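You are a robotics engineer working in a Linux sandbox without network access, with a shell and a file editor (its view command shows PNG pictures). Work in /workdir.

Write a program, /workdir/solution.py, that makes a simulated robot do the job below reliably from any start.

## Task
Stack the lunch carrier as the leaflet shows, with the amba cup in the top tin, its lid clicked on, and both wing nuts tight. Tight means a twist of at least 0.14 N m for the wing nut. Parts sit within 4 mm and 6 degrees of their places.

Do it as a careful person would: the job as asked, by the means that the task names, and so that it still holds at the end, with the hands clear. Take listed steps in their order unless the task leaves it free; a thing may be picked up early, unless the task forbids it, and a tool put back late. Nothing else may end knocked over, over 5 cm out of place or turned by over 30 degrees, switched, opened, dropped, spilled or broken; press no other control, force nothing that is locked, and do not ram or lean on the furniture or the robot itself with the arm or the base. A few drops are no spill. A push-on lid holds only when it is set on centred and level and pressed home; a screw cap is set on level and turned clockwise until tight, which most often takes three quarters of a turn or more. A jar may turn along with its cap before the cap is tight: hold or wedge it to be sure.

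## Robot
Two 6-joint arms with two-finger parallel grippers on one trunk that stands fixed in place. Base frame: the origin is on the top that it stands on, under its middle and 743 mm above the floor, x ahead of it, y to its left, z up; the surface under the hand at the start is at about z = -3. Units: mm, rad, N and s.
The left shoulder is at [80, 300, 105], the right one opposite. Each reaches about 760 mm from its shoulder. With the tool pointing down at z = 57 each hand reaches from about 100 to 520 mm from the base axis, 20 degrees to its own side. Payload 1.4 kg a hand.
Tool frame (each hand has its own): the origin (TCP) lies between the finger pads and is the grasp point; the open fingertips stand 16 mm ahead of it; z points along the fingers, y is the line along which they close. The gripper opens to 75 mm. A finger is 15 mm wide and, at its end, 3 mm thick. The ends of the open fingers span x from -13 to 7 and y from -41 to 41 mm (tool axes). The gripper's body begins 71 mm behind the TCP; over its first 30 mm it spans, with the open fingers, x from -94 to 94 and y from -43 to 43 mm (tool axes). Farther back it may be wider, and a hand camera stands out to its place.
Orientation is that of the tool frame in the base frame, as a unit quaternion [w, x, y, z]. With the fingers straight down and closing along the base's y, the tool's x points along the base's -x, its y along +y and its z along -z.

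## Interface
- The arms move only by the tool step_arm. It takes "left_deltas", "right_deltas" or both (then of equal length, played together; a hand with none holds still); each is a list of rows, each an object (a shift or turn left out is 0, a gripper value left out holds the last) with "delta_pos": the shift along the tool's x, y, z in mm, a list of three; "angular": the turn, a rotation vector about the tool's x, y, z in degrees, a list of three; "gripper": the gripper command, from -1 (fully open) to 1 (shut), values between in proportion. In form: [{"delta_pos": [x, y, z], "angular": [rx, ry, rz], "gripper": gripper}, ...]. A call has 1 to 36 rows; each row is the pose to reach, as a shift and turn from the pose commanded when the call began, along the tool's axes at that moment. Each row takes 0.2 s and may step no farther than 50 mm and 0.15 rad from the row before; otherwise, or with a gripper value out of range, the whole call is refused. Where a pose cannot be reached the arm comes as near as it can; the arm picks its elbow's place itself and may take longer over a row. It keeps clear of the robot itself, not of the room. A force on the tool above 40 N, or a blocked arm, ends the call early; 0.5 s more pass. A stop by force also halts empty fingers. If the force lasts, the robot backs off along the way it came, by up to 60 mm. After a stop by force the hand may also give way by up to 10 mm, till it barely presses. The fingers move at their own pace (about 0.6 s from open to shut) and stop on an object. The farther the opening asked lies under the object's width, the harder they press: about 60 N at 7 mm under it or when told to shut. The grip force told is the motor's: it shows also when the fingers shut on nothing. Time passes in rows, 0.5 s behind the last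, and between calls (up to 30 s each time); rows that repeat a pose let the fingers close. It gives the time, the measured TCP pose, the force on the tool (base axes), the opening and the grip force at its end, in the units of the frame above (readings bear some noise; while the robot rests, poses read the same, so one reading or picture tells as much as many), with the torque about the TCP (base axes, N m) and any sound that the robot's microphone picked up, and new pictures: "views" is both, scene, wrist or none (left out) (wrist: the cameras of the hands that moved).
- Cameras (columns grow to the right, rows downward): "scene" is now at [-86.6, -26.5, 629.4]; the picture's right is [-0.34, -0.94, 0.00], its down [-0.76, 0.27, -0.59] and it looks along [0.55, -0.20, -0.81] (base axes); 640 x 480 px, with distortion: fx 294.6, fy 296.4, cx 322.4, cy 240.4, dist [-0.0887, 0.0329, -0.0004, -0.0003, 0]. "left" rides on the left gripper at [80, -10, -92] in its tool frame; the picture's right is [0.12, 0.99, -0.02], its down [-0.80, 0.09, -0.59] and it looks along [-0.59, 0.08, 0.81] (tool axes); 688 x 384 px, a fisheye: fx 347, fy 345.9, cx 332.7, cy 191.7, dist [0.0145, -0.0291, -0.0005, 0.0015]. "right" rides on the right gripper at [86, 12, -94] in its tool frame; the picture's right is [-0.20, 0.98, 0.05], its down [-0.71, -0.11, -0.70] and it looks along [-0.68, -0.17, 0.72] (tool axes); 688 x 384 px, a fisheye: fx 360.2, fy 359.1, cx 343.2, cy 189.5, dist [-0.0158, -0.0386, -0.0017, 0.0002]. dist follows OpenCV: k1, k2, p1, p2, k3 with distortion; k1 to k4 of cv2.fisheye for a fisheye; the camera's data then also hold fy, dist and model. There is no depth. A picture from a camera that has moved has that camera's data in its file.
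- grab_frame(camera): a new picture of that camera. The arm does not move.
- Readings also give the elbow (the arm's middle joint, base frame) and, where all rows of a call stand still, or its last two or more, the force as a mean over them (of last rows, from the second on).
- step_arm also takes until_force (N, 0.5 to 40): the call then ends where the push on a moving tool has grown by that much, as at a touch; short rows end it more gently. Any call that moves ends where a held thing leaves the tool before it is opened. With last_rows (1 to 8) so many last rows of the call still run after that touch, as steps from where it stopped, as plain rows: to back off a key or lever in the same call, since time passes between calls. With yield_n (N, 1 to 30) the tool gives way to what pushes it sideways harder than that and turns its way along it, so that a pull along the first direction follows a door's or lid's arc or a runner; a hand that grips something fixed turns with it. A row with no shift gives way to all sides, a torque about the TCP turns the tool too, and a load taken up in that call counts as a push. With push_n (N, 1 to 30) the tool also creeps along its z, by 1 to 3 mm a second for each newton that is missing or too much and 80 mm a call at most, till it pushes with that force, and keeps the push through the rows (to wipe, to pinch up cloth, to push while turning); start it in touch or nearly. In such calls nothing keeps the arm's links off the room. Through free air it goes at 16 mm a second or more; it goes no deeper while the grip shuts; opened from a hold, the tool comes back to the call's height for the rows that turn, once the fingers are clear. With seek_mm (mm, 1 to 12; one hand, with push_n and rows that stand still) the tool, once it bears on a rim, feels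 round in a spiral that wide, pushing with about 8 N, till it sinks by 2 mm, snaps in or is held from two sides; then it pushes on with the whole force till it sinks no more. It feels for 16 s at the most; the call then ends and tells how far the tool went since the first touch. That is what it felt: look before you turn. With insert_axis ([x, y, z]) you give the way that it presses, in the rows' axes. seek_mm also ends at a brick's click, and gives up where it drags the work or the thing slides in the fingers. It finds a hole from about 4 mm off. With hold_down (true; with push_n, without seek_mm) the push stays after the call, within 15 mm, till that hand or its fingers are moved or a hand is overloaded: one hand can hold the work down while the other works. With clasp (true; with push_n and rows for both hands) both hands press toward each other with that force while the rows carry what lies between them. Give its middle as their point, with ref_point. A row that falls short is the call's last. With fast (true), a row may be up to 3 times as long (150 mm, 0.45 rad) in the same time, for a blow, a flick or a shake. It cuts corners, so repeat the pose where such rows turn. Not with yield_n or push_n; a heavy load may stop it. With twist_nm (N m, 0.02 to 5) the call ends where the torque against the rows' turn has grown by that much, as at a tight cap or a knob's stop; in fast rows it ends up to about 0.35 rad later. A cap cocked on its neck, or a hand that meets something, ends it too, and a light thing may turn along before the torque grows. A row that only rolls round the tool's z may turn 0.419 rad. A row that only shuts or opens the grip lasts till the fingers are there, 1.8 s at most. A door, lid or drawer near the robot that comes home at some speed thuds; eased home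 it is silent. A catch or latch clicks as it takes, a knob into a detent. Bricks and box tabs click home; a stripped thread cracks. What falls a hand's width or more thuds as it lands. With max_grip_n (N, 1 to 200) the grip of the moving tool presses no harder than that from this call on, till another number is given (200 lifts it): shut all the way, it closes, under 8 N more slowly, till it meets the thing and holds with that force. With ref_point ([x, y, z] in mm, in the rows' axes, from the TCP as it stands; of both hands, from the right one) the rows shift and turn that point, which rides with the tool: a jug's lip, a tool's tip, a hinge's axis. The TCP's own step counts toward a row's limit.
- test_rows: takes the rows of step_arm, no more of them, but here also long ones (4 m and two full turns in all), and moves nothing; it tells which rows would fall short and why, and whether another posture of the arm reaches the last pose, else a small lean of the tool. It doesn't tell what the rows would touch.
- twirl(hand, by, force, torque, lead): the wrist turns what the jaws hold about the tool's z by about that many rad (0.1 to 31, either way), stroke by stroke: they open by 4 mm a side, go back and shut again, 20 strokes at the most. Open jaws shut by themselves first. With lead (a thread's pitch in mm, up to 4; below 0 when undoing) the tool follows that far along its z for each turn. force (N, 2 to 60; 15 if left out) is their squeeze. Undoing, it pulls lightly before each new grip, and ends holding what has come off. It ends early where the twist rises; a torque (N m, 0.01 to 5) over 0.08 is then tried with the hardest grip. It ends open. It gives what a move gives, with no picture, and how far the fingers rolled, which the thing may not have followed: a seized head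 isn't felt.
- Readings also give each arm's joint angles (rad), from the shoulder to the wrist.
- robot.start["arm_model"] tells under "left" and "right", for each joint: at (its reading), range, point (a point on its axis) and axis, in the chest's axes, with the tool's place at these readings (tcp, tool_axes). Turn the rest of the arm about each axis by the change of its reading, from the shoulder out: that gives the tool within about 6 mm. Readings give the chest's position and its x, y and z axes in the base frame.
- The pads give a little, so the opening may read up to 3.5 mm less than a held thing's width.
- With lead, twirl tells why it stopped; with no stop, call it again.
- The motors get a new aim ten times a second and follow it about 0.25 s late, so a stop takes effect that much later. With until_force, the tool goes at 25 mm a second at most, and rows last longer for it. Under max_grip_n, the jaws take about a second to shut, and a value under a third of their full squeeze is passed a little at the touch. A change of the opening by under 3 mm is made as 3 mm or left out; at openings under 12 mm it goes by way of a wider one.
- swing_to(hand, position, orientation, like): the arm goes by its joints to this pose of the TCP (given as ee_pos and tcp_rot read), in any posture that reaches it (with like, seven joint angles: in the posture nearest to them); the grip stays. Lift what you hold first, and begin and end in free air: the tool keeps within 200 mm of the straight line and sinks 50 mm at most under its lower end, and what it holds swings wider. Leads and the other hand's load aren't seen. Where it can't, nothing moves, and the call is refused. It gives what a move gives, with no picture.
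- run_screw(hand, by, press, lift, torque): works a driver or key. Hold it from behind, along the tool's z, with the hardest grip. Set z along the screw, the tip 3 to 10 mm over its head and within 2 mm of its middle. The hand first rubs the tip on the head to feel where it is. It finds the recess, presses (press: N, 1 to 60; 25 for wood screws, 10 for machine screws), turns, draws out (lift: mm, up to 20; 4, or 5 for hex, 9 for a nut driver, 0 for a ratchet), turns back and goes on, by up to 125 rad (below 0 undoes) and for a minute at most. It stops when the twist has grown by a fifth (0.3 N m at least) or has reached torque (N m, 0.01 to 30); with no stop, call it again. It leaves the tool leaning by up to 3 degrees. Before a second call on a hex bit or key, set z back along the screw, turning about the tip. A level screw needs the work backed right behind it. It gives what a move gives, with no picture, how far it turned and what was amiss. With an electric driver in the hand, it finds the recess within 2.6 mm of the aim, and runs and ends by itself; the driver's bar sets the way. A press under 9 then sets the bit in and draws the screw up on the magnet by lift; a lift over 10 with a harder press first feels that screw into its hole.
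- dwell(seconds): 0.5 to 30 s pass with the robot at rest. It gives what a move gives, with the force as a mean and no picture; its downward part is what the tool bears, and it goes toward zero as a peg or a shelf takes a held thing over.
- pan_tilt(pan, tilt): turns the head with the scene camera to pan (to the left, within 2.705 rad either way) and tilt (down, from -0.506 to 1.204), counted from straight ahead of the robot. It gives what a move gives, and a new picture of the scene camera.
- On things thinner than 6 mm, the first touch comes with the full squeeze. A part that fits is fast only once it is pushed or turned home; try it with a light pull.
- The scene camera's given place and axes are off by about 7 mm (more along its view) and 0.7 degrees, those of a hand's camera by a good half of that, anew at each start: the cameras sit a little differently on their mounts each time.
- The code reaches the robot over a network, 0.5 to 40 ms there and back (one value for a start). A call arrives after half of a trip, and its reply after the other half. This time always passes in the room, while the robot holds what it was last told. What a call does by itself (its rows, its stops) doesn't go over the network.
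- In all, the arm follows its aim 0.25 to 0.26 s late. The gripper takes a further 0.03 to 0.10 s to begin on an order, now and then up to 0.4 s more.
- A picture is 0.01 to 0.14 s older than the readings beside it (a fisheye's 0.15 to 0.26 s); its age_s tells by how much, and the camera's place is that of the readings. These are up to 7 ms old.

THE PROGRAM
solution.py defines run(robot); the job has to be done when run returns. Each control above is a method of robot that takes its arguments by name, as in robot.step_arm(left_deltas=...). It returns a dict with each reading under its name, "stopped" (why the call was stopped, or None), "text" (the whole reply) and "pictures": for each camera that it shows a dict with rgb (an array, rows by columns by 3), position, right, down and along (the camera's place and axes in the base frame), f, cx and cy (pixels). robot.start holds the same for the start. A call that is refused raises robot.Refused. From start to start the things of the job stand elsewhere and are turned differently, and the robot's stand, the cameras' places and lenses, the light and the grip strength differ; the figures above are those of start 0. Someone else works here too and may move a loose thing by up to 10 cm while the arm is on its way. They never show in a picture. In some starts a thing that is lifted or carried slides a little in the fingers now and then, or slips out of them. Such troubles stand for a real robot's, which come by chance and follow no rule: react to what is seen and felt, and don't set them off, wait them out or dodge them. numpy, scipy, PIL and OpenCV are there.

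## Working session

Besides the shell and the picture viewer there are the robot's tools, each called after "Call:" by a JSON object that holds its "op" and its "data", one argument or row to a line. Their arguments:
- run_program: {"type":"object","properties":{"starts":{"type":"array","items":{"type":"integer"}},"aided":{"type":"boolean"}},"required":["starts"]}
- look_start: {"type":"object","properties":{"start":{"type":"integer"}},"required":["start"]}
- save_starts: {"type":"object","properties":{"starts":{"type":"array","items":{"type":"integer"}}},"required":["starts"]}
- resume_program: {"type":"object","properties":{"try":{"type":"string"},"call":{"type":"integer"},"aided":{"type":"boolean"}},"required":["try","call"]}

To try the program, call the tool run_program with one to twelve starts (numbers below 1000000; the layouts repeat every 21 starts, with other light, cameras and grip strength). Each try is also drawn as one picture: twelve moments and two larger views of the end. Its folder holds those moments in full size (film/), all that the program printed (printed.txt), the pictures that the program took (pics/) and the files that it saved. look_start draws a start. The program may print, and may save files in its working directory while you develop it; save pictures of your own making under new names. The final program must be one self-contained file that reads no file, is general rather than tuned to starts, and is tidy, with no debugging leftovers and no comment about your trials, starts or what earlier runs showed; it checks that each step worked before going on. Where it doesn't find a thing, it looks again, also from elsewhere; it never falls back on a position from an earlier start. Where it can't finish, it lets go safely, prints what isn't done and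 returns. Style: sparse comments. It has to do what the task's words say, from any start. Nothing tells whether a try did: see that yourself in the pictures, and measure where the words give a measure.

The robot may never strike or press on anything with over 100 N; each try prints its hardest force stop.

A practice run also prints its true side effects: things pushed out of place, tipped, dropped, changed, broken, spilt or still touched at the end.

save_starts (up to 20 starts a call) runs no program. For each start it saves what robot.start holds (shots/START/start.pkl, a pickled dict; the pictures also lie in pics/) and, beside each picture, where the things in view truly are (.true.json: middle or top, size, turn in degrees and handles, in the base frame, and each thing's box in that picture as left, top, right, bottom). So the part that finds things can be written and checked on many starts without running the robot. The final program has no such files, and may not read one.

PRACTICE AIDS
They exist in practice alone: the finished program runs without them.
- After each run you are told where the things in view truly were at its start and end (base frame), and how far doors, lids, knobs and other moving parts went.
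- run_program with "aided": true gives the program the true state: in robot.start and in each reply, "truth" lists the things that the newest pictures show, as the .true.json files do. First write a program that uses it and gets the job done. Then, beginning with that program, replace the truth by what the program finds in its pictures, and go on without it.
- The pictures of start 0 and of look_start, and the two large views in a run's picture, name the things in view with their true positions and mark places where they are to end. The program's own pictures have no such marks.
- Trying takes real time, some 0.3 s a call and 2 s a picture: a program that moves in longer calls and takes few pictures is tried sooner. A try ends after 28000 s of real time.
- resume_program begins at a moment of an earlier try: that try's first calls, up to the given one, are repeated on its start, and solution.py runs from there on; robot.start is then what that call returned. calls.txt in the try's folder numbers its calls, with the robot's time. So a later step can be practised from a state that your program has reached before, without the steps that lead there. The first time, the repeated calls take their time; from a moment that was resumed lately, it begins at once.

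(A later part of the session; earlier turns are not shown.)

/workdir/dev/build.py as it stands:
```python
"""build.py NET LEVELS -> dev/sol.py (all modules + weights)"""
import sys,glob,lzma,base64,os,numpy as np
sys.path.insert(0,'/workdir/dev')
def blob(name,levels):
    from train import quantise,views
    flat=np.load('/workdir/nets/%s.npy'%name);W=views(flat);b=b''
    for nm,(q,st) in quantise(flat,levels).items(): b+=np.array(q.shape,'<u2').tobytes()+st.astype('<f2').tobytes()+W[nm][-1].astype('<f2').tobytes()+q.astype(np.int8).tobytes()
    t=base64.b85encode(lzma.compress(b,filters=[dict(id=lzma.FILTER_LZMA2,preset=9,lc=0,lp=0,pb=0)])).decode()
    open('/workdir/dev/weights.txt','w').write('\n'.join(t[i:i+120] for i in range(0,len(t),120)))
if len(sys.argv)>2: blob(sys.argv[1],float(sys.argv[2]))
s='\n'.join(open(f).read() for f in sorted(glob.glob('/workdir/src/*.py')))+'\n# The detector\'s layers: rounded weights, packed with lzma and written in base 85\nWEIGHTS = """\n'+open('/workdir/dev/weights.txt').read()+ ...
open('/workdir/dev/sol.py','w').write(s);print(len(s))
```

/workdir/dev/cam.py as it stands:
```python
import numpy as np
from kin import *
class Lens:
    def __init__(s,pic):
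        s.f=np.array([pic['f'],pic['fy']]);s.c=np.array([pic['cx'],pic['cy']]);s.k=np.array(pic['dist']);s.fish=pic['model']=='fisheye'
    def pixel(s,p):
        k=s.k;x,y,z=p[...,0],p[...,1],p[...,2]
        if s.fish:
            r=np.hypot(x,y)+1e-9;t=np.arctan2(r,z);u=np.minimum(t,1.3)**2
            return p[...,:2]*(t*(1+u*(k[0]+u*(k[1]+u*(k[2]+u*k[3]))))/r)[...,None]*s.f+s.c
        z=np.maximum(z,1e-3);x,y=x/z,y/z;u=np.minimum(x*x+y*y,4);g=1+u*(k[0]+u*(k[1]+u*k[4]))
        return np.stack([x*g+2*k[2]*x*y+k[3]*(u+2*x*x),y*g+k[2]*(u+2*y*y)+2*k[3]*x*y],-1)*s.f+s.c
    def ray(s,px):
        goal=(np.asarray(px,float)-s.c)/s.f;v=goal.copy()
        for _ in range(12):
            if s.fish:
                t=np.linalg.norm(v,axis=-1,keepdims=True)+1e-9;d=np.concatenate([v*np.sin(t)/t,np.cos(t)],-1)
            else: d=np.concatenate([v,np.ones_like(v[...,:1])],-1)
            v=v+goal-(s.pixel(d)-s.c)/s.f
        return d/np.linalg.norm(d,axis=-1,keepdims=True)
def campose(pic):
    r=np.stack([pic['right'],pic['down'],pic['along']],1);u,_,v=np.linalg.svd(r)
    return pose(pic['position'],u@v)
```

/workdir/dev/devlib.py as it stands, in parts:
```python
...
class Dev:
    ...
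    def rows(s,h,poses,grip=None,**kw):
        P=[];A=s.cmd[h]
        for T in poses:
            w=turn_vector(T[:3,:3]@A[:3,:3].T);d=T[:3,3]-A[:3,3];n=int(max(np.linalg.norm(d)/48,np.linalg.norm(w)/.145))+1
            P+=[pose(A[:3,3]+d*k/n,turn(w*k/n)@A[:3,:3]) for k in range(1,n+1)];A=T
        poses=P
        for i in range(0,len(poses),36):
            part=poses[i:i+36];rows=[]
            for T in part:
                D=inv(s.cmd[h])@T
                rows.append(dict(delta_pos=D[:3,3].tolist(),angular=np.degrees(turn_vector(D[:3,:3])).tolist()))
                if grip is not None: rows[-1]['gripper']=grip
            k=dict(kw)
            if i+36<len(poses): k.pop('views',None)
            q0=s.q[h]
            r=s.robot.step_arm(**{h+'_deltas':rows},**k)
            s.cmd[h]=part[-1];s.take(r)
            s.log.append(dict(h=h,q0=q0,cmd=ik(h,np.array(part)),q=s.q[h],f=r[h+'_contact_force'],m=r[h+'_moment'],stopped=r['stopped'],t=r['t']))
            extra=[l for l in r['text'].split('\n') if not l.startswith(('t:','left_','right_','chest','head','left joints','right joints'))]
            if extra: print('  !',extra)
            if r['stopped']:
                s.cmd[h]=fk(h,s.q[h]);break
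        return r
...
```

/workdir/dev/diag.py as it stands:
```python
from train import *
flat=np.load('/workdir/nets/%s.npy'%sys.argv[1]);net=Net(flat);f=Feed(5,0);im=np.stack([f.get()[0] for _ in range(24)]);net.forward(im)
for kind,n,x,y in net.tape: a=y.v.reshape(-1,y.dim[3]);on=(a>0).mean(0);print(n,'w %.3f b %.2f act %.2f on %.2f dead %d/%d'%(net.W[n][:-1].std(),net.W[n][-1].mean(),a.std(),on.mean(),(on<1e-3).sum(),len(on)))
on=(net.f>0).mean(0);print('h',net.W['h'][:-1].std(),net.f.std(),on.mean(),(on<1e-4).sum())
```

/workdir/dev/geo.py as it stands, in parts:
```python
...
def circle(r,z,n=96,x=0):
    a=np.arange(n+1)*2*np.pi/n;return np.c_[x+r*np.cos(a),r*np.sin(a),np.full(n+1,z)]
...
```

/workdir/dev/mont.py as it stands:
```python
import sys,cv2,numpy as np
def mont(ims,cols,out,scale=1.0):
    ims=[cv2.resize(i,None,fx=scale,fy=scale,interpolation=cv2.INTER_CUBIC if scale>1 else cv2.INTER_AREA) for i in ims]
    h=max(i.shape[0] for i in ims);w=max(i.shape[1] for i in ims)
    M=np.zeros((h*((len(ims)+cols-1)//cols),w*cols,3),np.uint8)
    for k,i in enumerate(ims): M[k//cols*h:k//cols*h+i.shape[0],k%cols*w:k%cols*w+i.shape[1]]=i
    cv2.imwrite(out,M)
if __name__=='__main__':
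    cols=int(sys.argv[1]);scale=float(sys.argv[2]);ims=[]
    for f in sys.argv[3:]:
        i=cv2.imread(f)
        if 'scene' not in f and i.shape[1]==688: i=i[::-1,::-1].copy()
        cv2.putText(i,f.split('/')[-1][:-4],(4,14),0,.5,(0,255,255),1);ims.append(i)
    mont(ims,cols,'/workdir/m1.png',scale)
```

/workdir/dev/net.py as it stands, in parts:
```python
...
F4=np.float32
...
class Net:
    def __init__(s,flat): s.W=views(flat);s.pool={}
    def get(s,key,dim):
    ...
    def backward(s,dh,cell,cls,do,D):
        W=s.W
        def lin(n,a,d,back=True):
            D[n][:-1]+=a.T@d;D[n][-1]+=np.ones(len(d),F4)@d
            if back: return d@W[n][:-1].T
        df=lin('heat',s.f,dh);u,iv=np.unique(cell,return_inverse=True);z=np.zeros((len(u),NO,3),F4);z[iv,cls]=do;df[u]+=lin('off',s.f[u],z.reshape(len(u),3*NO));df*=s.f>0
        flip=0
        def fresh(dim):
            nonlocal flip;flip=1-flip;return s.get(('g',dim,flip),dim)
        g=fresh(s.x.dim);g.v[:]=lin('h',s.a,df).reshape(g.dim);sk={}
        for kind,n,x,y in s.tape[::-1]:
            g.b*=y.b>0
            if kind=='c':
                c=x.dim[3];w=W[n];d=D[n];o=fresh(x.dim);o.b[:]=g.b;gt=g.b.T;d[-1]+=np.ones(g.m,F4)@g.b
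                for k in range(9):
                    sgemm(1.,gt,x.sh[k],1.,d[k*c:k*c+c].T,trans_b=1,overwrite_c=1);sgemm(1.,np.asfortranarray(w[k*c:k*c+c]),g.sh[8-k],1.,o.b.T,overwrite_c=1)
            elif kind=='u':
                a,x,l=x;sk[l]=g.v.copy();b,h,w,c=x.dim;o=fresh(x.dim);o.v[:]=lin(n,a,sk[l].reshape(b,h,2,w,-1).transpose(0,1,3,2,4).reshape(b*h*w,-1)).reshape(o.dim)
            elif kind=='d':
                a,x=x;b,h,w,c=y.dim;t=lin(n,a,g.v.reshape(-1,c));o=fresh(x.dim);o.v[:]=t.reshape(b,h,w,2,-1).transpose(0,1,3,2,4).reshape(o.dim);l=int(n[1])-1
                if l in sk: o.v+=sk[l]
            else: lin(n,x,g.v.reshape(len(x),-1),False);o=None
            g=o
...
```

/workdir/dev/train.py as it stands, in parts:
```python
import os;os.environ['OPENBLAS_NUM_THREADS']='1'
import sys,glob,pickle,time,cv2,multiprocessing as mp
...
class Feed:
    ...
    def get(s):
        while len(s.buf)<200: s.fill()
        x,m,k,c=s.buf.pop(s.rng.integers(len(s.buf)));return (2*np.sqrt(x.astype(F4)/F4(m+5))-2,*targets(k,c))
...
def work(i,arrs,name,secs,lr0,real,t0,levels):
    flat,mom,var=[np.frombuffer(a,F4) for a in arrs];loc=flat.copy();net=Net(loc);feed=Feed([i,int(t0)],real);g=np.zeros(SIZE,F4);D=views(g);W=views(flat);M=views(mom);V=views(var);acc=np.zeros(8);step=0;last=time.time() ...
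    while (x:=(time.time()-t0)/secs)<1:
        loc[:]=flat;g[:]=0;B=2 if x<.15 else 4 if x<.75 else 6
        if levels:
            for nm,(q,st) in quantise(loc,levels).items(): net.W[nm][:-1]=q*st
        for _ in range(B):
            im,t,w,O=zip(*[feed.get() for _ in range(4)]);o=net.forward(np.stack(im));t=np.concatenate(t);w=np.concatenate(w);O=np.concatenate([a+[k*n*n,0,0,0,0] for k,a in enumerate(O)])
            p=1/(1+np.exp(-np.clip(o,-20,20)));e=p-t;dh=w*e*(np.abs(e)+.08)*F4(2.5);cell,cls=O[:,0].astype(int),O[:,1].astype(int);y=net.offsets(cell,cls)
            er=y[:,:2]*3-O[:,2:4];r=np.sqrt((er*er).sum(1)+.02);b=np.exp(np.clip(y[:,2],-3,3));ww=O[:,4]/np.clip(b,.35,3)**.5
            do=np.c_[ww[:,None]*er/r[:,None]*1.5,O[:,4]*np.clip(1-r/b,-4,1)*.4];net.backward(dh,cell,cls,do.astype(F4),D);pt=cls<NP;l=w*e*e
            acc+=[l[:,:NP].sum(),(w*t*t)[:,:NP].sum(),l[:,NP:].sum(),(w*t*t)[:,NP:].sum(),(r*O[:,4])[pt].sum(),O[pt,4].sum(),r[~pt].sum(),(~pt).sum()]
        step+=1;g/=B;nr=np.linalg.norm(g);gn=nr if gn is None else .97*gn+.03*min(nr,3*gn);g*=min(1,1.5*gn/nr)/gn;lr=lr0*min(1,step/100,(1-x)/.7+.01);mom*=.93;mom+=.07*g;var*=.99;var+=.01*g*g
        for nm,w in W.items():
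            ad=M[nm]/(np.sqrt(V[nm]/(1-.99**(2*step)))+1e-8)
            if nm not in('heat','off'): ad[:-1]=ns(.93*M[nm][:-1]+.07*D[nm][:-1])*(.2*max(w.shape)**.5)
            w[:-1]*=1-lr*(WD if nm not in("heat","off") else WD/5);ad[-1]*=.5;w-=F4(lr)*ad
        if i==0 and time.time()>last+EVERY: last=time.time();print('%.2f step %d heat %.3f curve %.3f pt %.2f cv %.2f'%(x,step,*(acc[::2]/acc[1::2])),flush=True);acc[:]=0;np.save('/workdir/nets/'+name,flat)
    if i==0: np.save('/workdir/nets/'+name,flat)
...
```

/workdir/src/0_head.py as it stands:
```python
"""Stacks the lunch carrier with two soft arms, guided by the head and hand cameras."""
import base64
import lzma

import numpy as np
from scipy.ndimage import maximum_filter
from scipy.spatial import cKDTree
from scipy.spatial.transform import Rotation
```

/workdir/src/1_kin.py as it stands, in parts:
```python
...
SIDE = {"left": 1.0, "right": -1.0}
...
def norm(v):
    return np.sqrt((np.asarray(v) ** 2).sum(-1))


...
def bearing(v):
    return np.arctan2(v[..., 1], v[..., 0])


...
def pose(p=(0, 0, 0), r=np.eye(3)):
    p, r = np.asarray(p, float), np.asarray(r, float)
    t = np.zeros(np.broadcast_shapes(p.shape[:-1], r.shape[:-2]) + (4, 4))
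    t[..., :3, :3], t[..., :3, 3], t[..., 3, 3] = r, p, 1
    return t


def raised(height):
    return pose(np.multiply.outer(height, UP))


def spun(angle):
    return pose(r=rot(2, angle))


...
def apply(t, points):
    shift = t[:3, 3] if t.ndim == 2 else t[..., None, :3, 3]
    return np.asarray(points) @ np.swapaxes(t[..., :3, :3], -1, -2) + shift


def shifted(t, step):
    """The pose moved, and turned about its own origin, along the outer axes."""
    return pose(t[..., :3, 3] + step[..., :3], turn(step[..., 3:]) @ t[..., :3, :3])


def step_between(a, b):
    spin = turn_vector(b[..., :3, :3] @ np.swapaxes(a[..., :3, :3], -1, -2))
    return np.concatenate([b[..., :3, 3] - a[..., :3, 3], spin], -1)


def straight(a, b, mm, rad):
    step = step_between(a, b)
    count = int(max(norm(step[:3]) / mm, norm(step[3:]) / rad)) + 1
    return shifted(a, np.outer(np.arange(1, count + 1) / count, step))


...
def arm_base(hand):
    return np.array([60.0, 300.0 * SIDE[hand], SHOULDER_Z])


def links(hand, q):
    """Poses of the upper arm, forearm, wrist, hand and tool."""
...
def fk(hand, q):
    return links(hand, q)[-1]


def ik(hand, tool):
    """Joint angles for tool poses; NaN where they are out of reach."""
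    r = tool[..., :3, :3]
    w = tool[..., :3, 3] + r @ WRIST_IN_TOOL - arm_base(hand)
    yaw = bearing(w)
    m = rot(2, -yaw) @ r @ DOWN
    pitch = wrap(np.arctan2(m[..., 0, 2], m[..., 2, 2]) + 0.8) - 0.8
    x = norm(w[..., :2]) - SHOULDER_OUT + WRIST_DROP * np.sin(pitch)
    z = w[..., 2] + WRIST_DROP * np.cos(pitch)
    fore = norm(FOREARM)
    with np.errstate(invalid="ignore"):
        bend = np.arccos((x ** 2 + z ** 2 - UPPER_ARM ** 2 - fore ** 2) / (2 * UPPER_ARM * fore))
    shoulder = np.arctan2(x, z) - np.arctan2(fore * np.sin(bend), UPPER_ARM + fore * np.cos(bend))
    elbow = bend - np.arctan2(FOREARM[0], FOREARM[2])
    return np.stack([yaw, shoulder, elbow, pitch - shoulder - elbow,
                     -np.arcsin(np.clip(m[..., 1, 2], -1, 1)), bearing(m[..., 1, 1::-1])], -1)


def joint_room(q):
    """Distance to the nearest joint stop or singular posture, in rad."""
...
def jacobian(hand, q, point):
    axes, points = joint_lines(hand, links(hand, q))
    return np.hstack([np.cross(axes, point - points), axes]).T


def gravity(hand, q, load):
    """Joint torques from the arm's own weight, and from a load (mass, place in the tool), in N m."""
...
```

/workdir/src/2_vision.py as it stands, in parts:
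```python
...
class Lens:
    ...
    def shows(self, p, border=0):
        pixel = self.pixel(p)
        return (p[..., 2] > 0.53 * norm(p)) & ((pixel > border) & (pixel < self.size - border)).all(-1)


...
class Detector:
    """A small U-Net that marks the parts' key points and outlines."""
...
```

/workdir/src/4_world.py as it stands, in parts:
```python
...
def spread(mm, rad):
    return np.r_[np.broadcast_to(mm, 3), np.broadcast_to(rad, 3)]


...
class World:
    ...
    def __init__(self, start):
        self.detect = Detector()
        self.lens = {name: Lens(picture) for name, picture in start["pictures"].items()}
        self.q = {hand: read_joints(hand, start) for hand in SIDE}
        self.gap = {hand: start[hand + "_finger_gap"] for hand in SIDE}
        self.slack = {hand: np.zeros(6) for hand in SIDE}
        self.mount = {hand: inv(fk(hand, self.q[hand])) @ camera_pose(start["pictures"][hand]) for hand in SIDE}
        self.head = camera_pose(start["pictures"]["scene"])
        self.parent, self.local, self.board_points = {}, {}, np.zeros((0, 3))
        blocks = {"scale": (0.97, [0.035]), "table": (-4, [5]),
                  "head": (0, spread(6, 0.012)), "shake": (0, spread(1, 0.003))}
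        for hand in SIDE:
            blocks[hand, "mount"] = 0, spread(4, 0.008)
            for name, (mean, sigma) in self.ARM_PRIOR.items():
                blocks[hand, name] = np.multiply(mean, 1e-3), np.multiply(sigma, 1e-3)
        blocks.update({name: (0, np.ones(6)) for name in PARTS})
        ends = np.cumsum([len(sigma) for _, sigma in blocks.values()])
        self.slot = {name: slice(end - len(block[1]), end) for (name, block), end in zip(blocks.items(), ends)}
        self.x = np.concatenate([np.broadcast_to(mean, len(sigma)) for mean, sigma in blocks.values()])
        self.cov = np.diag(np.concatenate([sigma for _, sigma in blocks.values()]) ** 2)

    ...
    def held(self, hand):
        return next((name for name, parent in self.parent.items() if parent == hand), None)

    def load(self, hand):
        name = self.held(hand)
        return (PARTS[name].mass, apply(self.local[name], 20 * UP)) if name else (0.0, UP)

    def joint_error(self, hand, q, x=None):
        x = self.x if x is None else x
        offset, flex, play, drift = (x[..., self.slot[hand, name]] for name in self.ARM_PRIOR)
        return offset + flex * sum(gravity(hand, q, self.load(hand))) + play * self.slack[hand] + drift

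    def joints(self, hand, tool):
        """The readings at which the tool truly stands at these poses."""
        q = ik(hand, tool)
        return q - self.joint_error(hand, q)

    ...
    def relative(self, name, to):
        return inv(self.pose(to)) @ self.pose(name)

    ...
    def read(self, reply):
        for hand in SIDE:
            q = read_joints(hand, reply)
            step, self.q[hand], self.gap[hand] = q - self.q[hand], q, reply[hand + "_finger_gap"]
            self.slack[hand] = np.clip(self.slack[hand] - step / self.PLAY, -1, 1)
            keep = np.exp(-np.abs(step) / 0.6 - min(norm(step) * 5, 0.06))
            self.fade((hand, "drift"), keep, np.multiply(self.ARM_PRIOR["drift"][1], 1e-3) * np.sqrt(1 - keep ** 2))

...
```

```bash
cd /workdir/dev; python3 - <<'E'
s=open('net.py').read()
s=s.replace("""        def lin(n,a,d,back=True):
""","""        def track(n,a):
            if len(a): s.mu[n]=.98*s.mu.get(n,0)+.02*a[::len(a)//150+1].mean(0)
        def lin(n,a,d,back=True):
            track(n,a)
""").replace("s.pool={}","s.pool={};s.mu={}").replace("c=x.dim[3];w=W[n];d=D[n];","track(n,x.b);c=x.dim[3];w=W[n];d=D[n];")
open('net.py','w').write(s)
s=open('train.py').read()
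s=s.replace("step+=1;g/=B;","""mu={nm:np.tile(m,(len(W[nm])-1)//len(m)) for nm,m in net.mu.items()}
        for nm in mu: D[nm][:-1]-=np.outer(mu[nm],D[nm][-1])
        step+=1;g/=B;""")
s=s.replace("if nm not in('heat','off'): ad","if MH or nm not in('heat','off'): ad").replace("ad[-1]*=.5;","ad[-1]-=mu[nm]@ad[:-1];").replace("N=192;","MH=int(os.environ.get('MH',1));OW=float(os.environ.get('OW',1))\nN=192;",1)
s=s.replace("do.astype(F4),D)","(OW*do).astype(F4),D)")
open('train.py','w').write(s)
E
pkill -STOP -f synth.py
(EVERY=70 WD=.3 MH=0 python3 train.py t3 - 430 2.2e-3 0 1 > t1.log &  EVERY=70 WD=.3 MH=1 OW=3 python3 train.py t4 - 430 2.2e-3 0 1 > t2.log; wait); cat t1.log t2.log; python3 diag.py t3 | cut -c1-60 > d1; python3 diag.py t4 > d2; paste d1 d2 | tail -8; pkill -CONT -f synth.py
```

```text
0.16 step 368 heat 1.057 curve 0.912 pt 2.77 cv 1.48
0.33 step 555 heat 0.906 curve 0.641 pt 2.49 cv 1.24
0.49 step 741 heat 0.846 curve 0.542 pt 2.42 cv 1.15
0.65 step 925 heat 0.803 curve 0.500 pt 2.35 cv 1.10
0.81 step 1096 heat 0.757 curve 0.446 pt 2.31 cv 1.06
0.98 step 1240 heat 0.728 curve 0.426 pt 2.23 cv 1.03
0.16 step 368 heat 1.063 curve 0.916 pt 2.72 cv 1.43
0.33 step 556 heat 0.905 curve 0.647 pt 2.37 cv 1.15
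0.49 step 742 heat 0.846 curve 0.544 pt 2.30 cv 1.06
0.65 step 926 heat 0.800 curve 0.499 pt 2.24 cv 1.02
0.82 step 1097 heat 0.758 curve 0.445 pt 2.17 cv 0.98
0.98 step 1241 heat 0.729 curve 0.426 pt 2.10 cv 0.95
u3 w 0.055 b 0.18 act 4.29 on 0.70 dead 0/56	u3 w 0.055 b 0.32 act 7.46 on 0.67 dead 0/56
f30 w 0.038 b 2.62 act 6.68 on 0.63 dead 0/56	f30 w 0.037 b 4.01 act 11.77 on 0.58 dead 0/56
u2 w 0.047 b 0.09 act 3.40 on 0.64 dead 0/56	u2 w 0.047 b 0.37 act 6.00 on 0.63 dead 0/56
f20 w 0.041 b 2.03 act 4.98 on 0.64 dead 0/56	f20 w 0.042 b 3.70 act 9.39 on 0.67 dead 0/56
u1 w 0.048 b 0.33 act 2.29 on 0.68 dead 0/40	u1 w 0.048 b 0.35 act 4.23 on 0.68 dead 0/40
f10 w 0.045 b 2.42 act 3.41 on 0.70 dead 0/40	f10 w 0.046 b 2.40 act 8.19 on 0.71 dead 0/40
f11 w 0.045 b 2.88 act 5.64 on 0.64 dead 0/40	f11 w 0.046 b 4.47 act 12.16 on 0.74 dead 0/40
h 0.12800467 3.9089994 0.5451872649016204 0	h 0.11683167 9.305987 0.5297410753038194 1
```

```bash
cd /workdir/dev; sed -i "s/ad\[-1\]-=mu\[nm\]@ad\[:-1\];/ad[-1]-=mu[nm]@ad[:-1];ad*=.5 if nm in('heat','off') else 1;/" train.py; WD=.25 OW=3 EVERY=400 nohup python3 train.py a t4 4200 2e-3 0 2 > ../train_a.log 2>&1 &
cd /workdir/dev; cat > a3.py <<'E'
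import pickle,sys,glob
exec(open('/workdir/src/0_head.py').read()+open('/workdir/src/1_kin.py').read())
np.set_printoptions(precision=2,suppress=True,linewidth=200)
for f in('004_start0','004_start5'):
    L=pickle.load(open('/workdir/runs/%s/data.pkl'%f,'rb'))['log']
    for h in SIDE:
        E=[];T=[]
        for l in L:
            if l['h']!=h or l['stopped']: continue
            e=l['cmd'][-1]-l['q']
            if np.abs(e).max()>.06: continue
            E.append(e);T.append(jacobian(h,l['q'],fk(h,l['q'])[:3,3]).T@np.r_[np.array(l['f'])*1e-3,l['m']])
        E,T=np.array(E),np.array(T);print(f,h,len(E),[np.polyfit(E[:,j],T[:,j],1).round(2).tolist() for j in range(6)])
E
python3 a3.py; sleep 500; cat ../train_a.log
```

```text
004_start0 left 32 [[-23.32, 0.09], [18.85, 0.05], [-67.88, -0.09], [22.65, 0.2], [-1.03, -0.0], [-3.07, 0.02]]
004_start0 right 74 [[-31.09, -0.02], [20.18, 0.0], [-74.25, 0.0], [28.28, 0.16], [0.85, 0.02], [-2.85, -0.01]]
004_start5 left 59 [[-21.77, 0.05], [18.42, 0.0], [-65.59, 0.1], [24.19, 0.11], [0.95, 0.0], [-1.68, -0.01]]
004_start5 right 46 [[-29.18, 0.02], [19.64, 0.08], [-74.5, 0.04], [24.89, 0.1], [1.72, 0.02], [-0.94, 0.01]]
0.10 step 2133 heat 0.769 curve 0.480 pt 2.22 cv 1.05
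```

```bash
cd /workdir/src; sed -i 's/^from scipy.spatial import cKDTree/from scipy.sparse.csgraph import dijkstra\nfrom scipy.spatial import cKDTree/' 0_head.py; cat > 5_plan.py <<'E'
# Room to move

OPEN = 75.0
MUST_STAY_LEVEL = TINS + ("cup", "frame")


class Trouble(Exception):
    """A step that did not go as planned."""


def balls(a, b, count, radius):
    return np.c_[np.linspace(a, b, count), np.full(count, radius)]


FINGER = np.vstack([balls((7 - r, r, z), (max(z - 21, -85) + r, r, z), count, r) for z, r, count in (
    (14.5, 1.5, 3), (9, 2, 3), (2, 2.7, 3), (-8, 3.7, 4), (-20, 5, 4), (-33, 7.3, 4), (-47, 10, 4), (-60, 12, 4))])
PALM = np.vstack([balls((-80, y, -80), (-4, y, -80), 5, 12) for y in (-31, 0, 31)] + [
    balls((-84, 0, -100), (-44, 0, -100), 2, 16), balls((-44, 0, -110), (-44, 0, -185), 4, 34)])
LIMBS = (balls((0, 0, 70), (0, 0, 264), 5, 48), balls((10, 0, 45), (245, 0, 60), 6, 46),
         balls((28, 0, -30), (60, 0, -74), 2, 36))
HEAD_POST = balls((-62, 0, 20), (-100, 0, 620), 12, 62)


class Space:
    def __init__(self, world):
        self.world, self.board, self.rng = world, None, np.random.default_rng(0)

    def hand_balls(self, hand, gap):
        mount = self.world.mount[hand]
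        camera = apply(mount, (0, 0, -13))
        fingers = [(FINGER + (0, gap / 2, 0, 0)) * (1, s, 1, 1) for s in (1, -1)]
        out = np.vstack([*fingers, PALM, balls((-10, 0, -120), camera, 6, 9), [*camera, 21]])
        out[:, 3] += 0.03 * norm(out[:, :3] - 16 * UP)
        return out

    def arm_balls(self, hand, q, gap=None):
        frames = links(hand, q + self.world.joint_error(hand, q))
        groups = [*zip(frames, LIMBS), (frames[-1], self.hand_balls(hand, self.world.gap[hand] if gap is None else gap))]
        return (np.concatenate([apply(frame, group[:, :3]) for frame, group in groups], -2),
                np.concatenate([group[:, 3] for _, group in groups]), frames[-1])

    def distance(self, points, skip=(), moved=None):
        """From points to the nearest part or piece of furniture; moved gives other poses for parts."""
        world, flat = self.world, points.reshape(-1, 3)
        far = np.minimum(np.minimum(flat[:, 2] - world.table + 4, 790 - flat[:, 0]), 100)
        for name in world.parent.keys() - set(skip):
            local = apply(inv(moved[name] if moved and name in moved else world.pose(name)), flat) / world.scale
            shell = PARTS[name].shell
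            near = np.nonzero(((local > shell.min(0) - 90) & (local < shell.max(0) + 90)).all(-1))[0]
            far[near] = np.minimum(far[near], PARTS[name].distance(local[near]) * world.scale)
        if self.board:
            place, half = self.board
            x, y, z = apply(inv(place), flat).T
            far = np.minimum(far, np.max([np.abs(x) - half, (0.59 * z - y) / 1.16 - 8, y - 205, z - 290], 0))
        return far.reshape(points.shape[:-1])

    def clearance(self, hand, q, gap=None, skip=(), moved=None, cargo=True, other=None):
        """The least gap round the arm and its load, for each posture; other: where the other arm will be."""
        world, name = self.world, self.world.held(hand)
        points, radii, tool = self.arm_balls(hand, q, gap)
        if name and cargo:
            shell = apply(tool @ world.relative(name, hand), PARTS[name].shell * world.scale)
            points, radii = np.concatenate([points, shell], -2), np.r_[radii, np.ones(shell.shape[-2])]
        far = self.distance(points, (*skip, name), moved)
        partner = OTHER[hand]
        beside, size, _ = self.arm_balls(partner, np.reshape(world.q[partner] if other is None else other, (-1, 6)))
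        big = size > 9
        robot = np.vstack([np.c_[beside[:, big].reshape(-1, 3), np.tile(size[big] + 12, len(beside))], HEAD_POST,
                           *[balls(arm_base(h) * (1, 1, 0), arm_base(h), 2, 62) for h in SIDE],
                           *[balls(arm_base(h) * (1, 1, 0) + (0, -80, -15), arm_base(h) * (1, 1, 0) + (0, 80, -15), 5, 42)
                             for h in SIDE]])
        squares = (points ** 2).sum(-1)[..., None] + (robot[:, :3] ** 2).sum(-1) - 2 * points @ robot[:, :3].T
        body = (np.sqrt(np.abs(squares)) - robot[:, 3]).min(-1)
        body[..., :3] = 100
        return (np.minimum(far, body) - radii).min(-1)

    def fits(self, hand, tools, room=0.12, **options):
        """Clearance at each tool pose; very low where the joints have no room."""
        q = self.world.joints(hand, tools)
        ok = joint_room(q) > room
        out = np.full(ok.shape, -1e3)
        if ok.any():
            out[ok] = np.concatenate([self.clearance(hand, part, **options)
                                      for part in np.array_split(q[ok], ok.sum() // 200 + 1)])
        return out

    def find_board(self):
        points = self.world.board_points[:, :2]
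        if len(points) < 20:
            return
        a, b = points[self.rng.integers(len(points), size=(2, 300))]
        across = (b - a)[:, ::-1] * (1, -1) / (norm(b - a)[:, None] + 1e-9)
        inside = (np.abs(((points - a[:, None]) * across[:, None]).sum(-1)) < 12) & (norm(b - a) > 40)[:, None]
        points = points[inside[inside.sum(-1).argmax()]]
        if len(points) < 20:
            return
        middle = points.mean(0)
        back = np.linalg.svd(points - middle, full_matrices=False)[2][1]
        place = pose((*middle, self.world.table), rot(2, bearing(back * np.sign(back @ middle)) - np.pi / 2))
        low, high = np.percentile((points - middle) @ place[:2, 0], (0.5, 99.5))
        self.board = place @ pose(((low + high) / 2, 0, 0)), max((high - low) / 2, 440 - (high - low) / 2) + 10

    def route(self, hand, goal, gap=None, margin=22):
        """Postures that lead from here to the goal."""
        world, name = self.world, self.world.held(hand)
        ends = np.array([world.q[hand], goal])
        if joint_room(goal) < 0:
            raise Trouble("out of reach")
        gap = max(world.gap[hand], gap or 0)
        least, tools = self.clearance(hand, ends, gap) - 2, fk(hand, ends)
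        upright = world.relative(name, hand)[:3, 2] if name in MUST_STAY_LEVEL else None
        level = None if upright is None else min(np.cos(0.16), (tools[:, 2, :3] @ upright).min() - 0.004)
        room = min(0.06, joint_room(ends).min() - 0.01)

        def free(q):
            need = np.minimum(margin, (least + 90 * np.abs(q[:, None] - ends).max(-1)).min(-1))
            ok = joint_room(q) > room
            if level:
                ok &= fk(hand, q)[:, 2, :3] @ upright > level
            if ok.any():
                ok[ok] = self.clearance(hand, q[ok], gap) >= need[ok]
            return ok

        nodes, cost = ends, np.zeros((0, 0))
        for reach in (0, 0.3, 0.6, 1, 1.5):
            if reach:
                near = tools[self.rng.integers(2, size=500)]
                size = reach * self.rng.random((500, 1))
                step = size * self.rng.normal(size=(500, 6)) * spread(130, (0, 0, 1) if level else (0.5, 0.5, 1))
                step[:, 2] += 100 * size[:, 0]
                swing = pose(arm_base(hand)) @ spun(size[:, 0] * self.rng.normal(size=500)) @ pose(-arm_base(hand))
                tries = ik(hand, swing @ shifted(near, step))
                nodes = np.vstack([nodes, tries[free(tries)][:40]])
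            known, cost = cost, norm((nodes[:, None] - nodes) * (2, 2, 2, 1, 1, 0.6)) + 0.3
            cost[:len(known), :len(known)] = known
            passed = set()
            for _ in range(150):
                previous = dijkstra(cost, indices=1, return_predecessors=True)[1]
                path = [0]
                while previous[path[-1]] >= 0:
                    path.append(previous[path[-1]])
                if len(path) == 1:
                    break
                for a, b in set(zip(path, path[1:])) - passed:
                    count = int(np.abs(nodes[a] - nodes[b]).max() / 0.035) + 3
                    if not free(np.linspace(nodes[a], nodes[b], count)).all():
                        cost[a, b] = cost[b, a] = 0
                        break
                    passed.add((a, b))
                else:
                    return nodes[path]
        raise Trouble("no free way for the %s arm" % hand)

    def viewpoint(self, hand, points, distance, elevation=(0.5, 1.2), across=None, other=None):
        """A tool pose from which the hand's camera sees the points, if possible at right angles to across."""
        world, rng, count = self.world, self.rng, 6000
        points = np.reshape(points, (-1, 3))
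        far = distance * rng.uniform(1, 1.7, count)
        axes = aim(rng.uniform(-np.pi, np.pi, count), np.pi / 2 - rng.uniform(*elevation, count))
        eyes = pose(points.mean(0) - axes[..., 2] * far[:, None], axes @ rot(2, rng.uniform(-np.pi, np.pi, count))
                    @ rot(0, rng.uniform(-0.32, -0.08, count)) @ rot(1, rng.uniform(-0.3, 0.3, count)))
        tools = eyes @ inv(world.camera(hand)) @ world.pose(hand)
        q = world.joints(hand, tools)
        cost = 2 * far / distance + 0.3 * norm(q - world.q[hand])
        if across is not None:
            cost += 3 * (axes[..., 2] @ across / norm(across)) ** 2
        cost += 3 * (~world.lens[hand].shows(apply(inv(eyes), points), 15)).mean(-1)
        best = np.nonzero(joint_room(q) > 0.15)[0]
        best = best[np.argsort(cost[best])[:300]]
        best = best[self.fits(hand, tools[best], other=other) > 20] if len(best) else best
        if not len(best):
            raise Trouble("no place to look from")
        partner = OTHER[hand]
        screens, size, _ = self.arm_balls(partner, world.q[partner] if other is None else np.reshape(other, (-1, 6))[0])
        rays = eyes[best, None, None, :3, 3] + np.linspace(0.1, 0.85, 16)[:, None] * (
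            points[:, None] - eyes[best, None, None, :3, 3])
        gaps, nearest = cKDTree(screens).query(rays)
        hidden = ((gaps < size[nearest] + 3) | (self.distance(rays, (world.held(partner),)) < 0)).any(-1)
        return tools[best[np.argmin(cost[best] + 5 * hidden.mean(-1))]]

E
cat > 6_rig.py <<'E'
# Moving the arms

class Rig:
    FRICTION = np.array([4, 13, 14, 14, 13, 12]) * 1e-3
    STIFFNESS = np.array([80, 80, 80, 40, 10, 10.0])
    JUMP = np.array([2.5, 3.5, 2.5, 2.2, 2.2, 3]) * 1e-3
    SUBSETS = (np.arange(64)[:, None] >> np.arange(6)) & 1

    def __init__(self, robot):
        self.robot, self.world, self.reply = robot, World(robot.start), robot.start
        self.space = Space(self.world)
        self.command = {hand: fk(hand, self.world.q[hand]) for hand in SIDE}
        self.lead = {hand: np.outer((-1, 1), self.FRICTION) for hand in SIDE}
        self.seen = {}

    def note(self, reply):
        self.reply = reply
        self.world.read(reply)
        return reply

    def look(self, *cameras):
        """Take pictures; tells how much of each part they showed."""
        self.seen = dict.fromkeys(PARTS, 0.0)
        for camera in cameras:
            for name, share in self.world.see(camera, self.robot.grab_frame(camera=camera)["pictures"][camera]).items():
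                self.seen[name] += share
        return self.seen

    def gaze(self, pan, tilt):
        self.note(self.robot.pan_tilt(pan=float(np.clip(pan, -2.7, 2.7)), tilt=float(np.clip(tilt, 0.3, 1.2))))
        return self.look("scene")

    def anchor(self, hand):
        """Command the pose outright, as rows count from the commanded pose and that cannot be read."""
        tool = raised(10) @ fk(hand, self.world.q[hand])
        orientation = np.roll(Rotation.from_matrix(tool[:3, :3]).as_quat(), 1)
        self.note(self.robot.swing_to(hand=hand, position=tool[:3, 3].tolist(), orientation=orientation.tolist()))
        self.command[hand] = tool

    def sag(self, hand, q):
        return gravity(hand, q, self.world.load(hand))[1] / self.STIFFNESS

    def send(self, hand, postures, gap=None, **options):
        tools = [self.command[hand]]
        if np.isnan(postures).any():
            raise Trouble("out of reach")
        for tool in fk(hand, np.clip(postures, JOINT_LOW + 0.01, JOINT_HIGH - 0.01)):
            tools += [*straight(tools[-1], tool, 48, 0.145)]
        for first in range(1, len(tools), 36):
            part = np.array(tools[first:first + 36])
            steps = step_between(pose(), inv(self.command[hand]) @ part)
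            rows = [{"delta_pos": s[:3].tolist(), "angular": np.degrees(s[3:]).tolist()} for s in steps]
            if gap is not None:
                rows[0]["gripper"] = float(np.clip(1 - 2 * gap / OPEN, -1, 1))
            reply = self.note(self.robot.step_arm(**{hand + "_deltas": rows}, **options))
            self.command[hand] = part[-1]
            if reply["stopped"] or "out of reach" in reply["text"]:
                self.command[hand] = fk(hand, self.world.q[hand])
                if not options.keys() & {"until_force", "twist_nm"}:
                    raise Trouble(reply["stopped"] or "the %s arm fell short" % hand)
                break
        return self.reply

    def follow(self, hand, postures, rest=2, learn=False, **options):
        """Pass through these readings, commanding each joint ahead by what its friction takes."""
        start, lead = self.world.q[hand], self.lead[hand]
        way, reached = np.zeros(postures.shape), start
        for i, posture in enumerate(postures):
            way[i] = np.sign(posture - reached) * (np.abs(posture - reached) > 0.0015)
            reached = np.where(way[i] != 0, posture, reached)
        commands = postures - self.sag(hand, postures) + lead.mean(0) + way * (lead[1] - lead[0]) / 2
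        reply = self.send(hand, np.vstack([commands] + [commands[-1]] * rest), **options)
        if learn and not reply["stopped"]:
            short = np.clip(postures[-1] - self.world.q[hand], -0.012, 0.012)
            stuck = np.abs(self.world.q[hand] - start) < 0.3 * np.abs(postures[-1] - start)
            short = np.where(stuck & (way[-1] != 0), way[-1] * np.maximum(np.abs(short), 0.004), short)
            lead += short * np.where(way[-1] == [[-1], [1]], 0.6, 0.25 * (way[-1] != 0))
        return reply

    def past_slack(self, hand, postures):
        """The readings that bring the links where these would without the gears' play."""
        world = self.world
        steps = postures - world.q[hand]
        play = np.maximum(world.x[world.slot[hand, "play"]], 0)
        return postures + play * (world.slack[hand] * np.abs(np.clip(steps / 0.002, -1, 1)) + np.clip(steps / 0.002, -1, 1))

    def slide(self, hand, tool, mm=12, rad=0.07, learn=False, **options):
        postures = self.world.joints(hand, straight(self.world.pose(hand), tool, mm, rad))
        if joint_room(postures).min() < -0.02:
            raise Trouble("out of reach")
        return self.follow(hand, self.past_slack(hand, postures), learn=learn, **options)

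    def nudge(self, hand, step, point, tolerance, **options):
        """Make a small step about the point with as few joints as will do, since each one moves by jerks."""
        q = self.world.q[hand]
        jac, wish = jacobian(hand, q, point) / tolerance[:, None], step / tolerance
        used = jac * self.SUBSETS[:, None]
        moves = np.linalg.solve(used.swapaxes(1, 2) @ used + 100 * np.eye(6), (wish @ used)[..., None])[..., 0]
        cost = norm(wish - moves @ jac.T) ** 2 + self.SUBSETS @ (norm(jac.T) * self.JUMP) ** 2
        move = moves[1 + cost[1:].argmin()]
        move = np.sign(move) * np.maximum(np.abs(move), 0.002)
        return self.follow(hand, self.past_slack(hand, q + move[None]), learn=True, **options)

    def travel(self, hand, tool, gap=None, rest=3, **options):
        route = self.space.route(hand, self.world.joints(hand, tool), gap, **options)
        pace, postures = 0.7 if self.world.held(hand) else 1.0, []
        for a, b in zip(route, route[1:]):
            fine = np.linspace(a, b, 100)
            tools = fk(hand, fine)
            steps = step_between(tools[:-1], tools[1:])
            rows = np.max([norm(steps[:, :3]) / 42, norm(steps[:, 3:]) / 0.13,
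                           np.abs(np.diff(fine, axis=0)).max(-1) / 0.16], 0).cumsum() / pace
            marks = np.r_[np.arange(1, rows[-1] - 0.5), max(rows[-1] - 0.3, rows[-1] / 2), rows[-1]]
            postures += [*(a + np.outer(np.interp(marks, np.r_[0, rows], np.linspace(0, 1, 100)), b - a))]
        return self.follow(hand, np.array(postures), rest, gap=gap)

    def jaws(self, hand, gap, **options):
        self.send(hand, ik(hand, self.command[hand])[None].repeat(2, 0), gap, **options)
        return self.world.gap[hand]

    def park(self, hand):
        tool = pose((250, 430 * SIDE[hand], 250), aim(0.6 * SIDE[hand], 0.65))
        if norm(tool[:3, 3] - self.world.pose(hand)[:3, 3]) > 40:
            self.travel(hand, tool, rest=1)

E
cd ../dev; cat > a4.py <<'E'
import os;os.environ['OPENBLAS_NUM_THREADS']='1'
import pickle,sys,cv2,time
from sol import *
from mont import mont
def drawdet(im,F):
    im=im[...,::-1].copy()
    for f in F:
        p=f[1:3].round().astype(int)
        if f[0]>=len(POINT_CLASSES): cv2.circle(im,p,0,[(0,255,0),(255,255,0),(255,0,255)][int(f[0])%3])
    fl=im.shape[1]==688
    if fl: im=im[::-1,::-1].copy()
    for f in F[F[:,0]<len(POINT_CLASSES)]:
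        p=(np.array(im.shape[1::-1])-1-f[1:3] if fl else f[1:3]).round().astype(int);cv2.circle(im,p,1,(0,255,255),-1);cv2.putText(im,CLASSES[int(f[0])][:4]+'%d'%(f[3]*10),p+3,0,.36,(255,255,255))
    return im
if __name__=='__main__':
    D=Detector();o=[]
    for f in sys.argv[2:]:
        im=cv2.imread(f)[...,::-1];t=time.time();F=D(im,im.shape[1]==688);o.append(drawdet(im,F))
    print(time.time()-t);mont(o,int(sys.argv[1]),'/workdir/m1.png')
E
sleep 560; cat ../train_a.log
```

```text
0.10 step 2133 heat 0.769 curve 0.480 pt 2.22 cv 1.05
0.19 step 3790 heat 0.740 curve 0.445 pt 2.21 cv 1.08
```

```bash
cd /workdir/dev; sleep 575; cat ../train_a.log; ls ../data/syn | wc -l
```

```text
0.10 step 2133 heat 0.769 curve 0.480 pt 2.22 cv 1.05
0.19 step 3790 heat 0.740 curve 0.445 pt 2.21 cv 1.08
0.29 step 4863 heat 0.720 curve 0.419 pt 2.22 cv 1.09
0.38 step 5921 heat 0.728 curve 0.417 pt 2.25 cv 1.11
11042
```

```bash
cd /workdir/dev; sleep 400; cat ../train_a.log; python3 build.py a 12; python3 a4.py 2 ../shots/0/pics/000_scene.png ../shots/3/pics/000_scene.png ../runs/010_start0/pics/012_left.png ../shots/7/pics/000_right.png
```

```text
0.10 step 2133 heat 0.769 curve 0.480 pt 2.22 cv 1.05
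0.19 step 3790 heat 0.740 curve 0.445 pt 2.21 cv 1.08
0.29 step 4863 heat 0.720 curve 0.419 pt 2.22 cv 1.09
0.38 step 5921 heat 0.728 curve 0.417 pt 2.25 cv 1.11
0.48 step 6880 heat 0.730 curve 0.418 pt 2.25 cv 1.11
353363
0.16783809661865234
```

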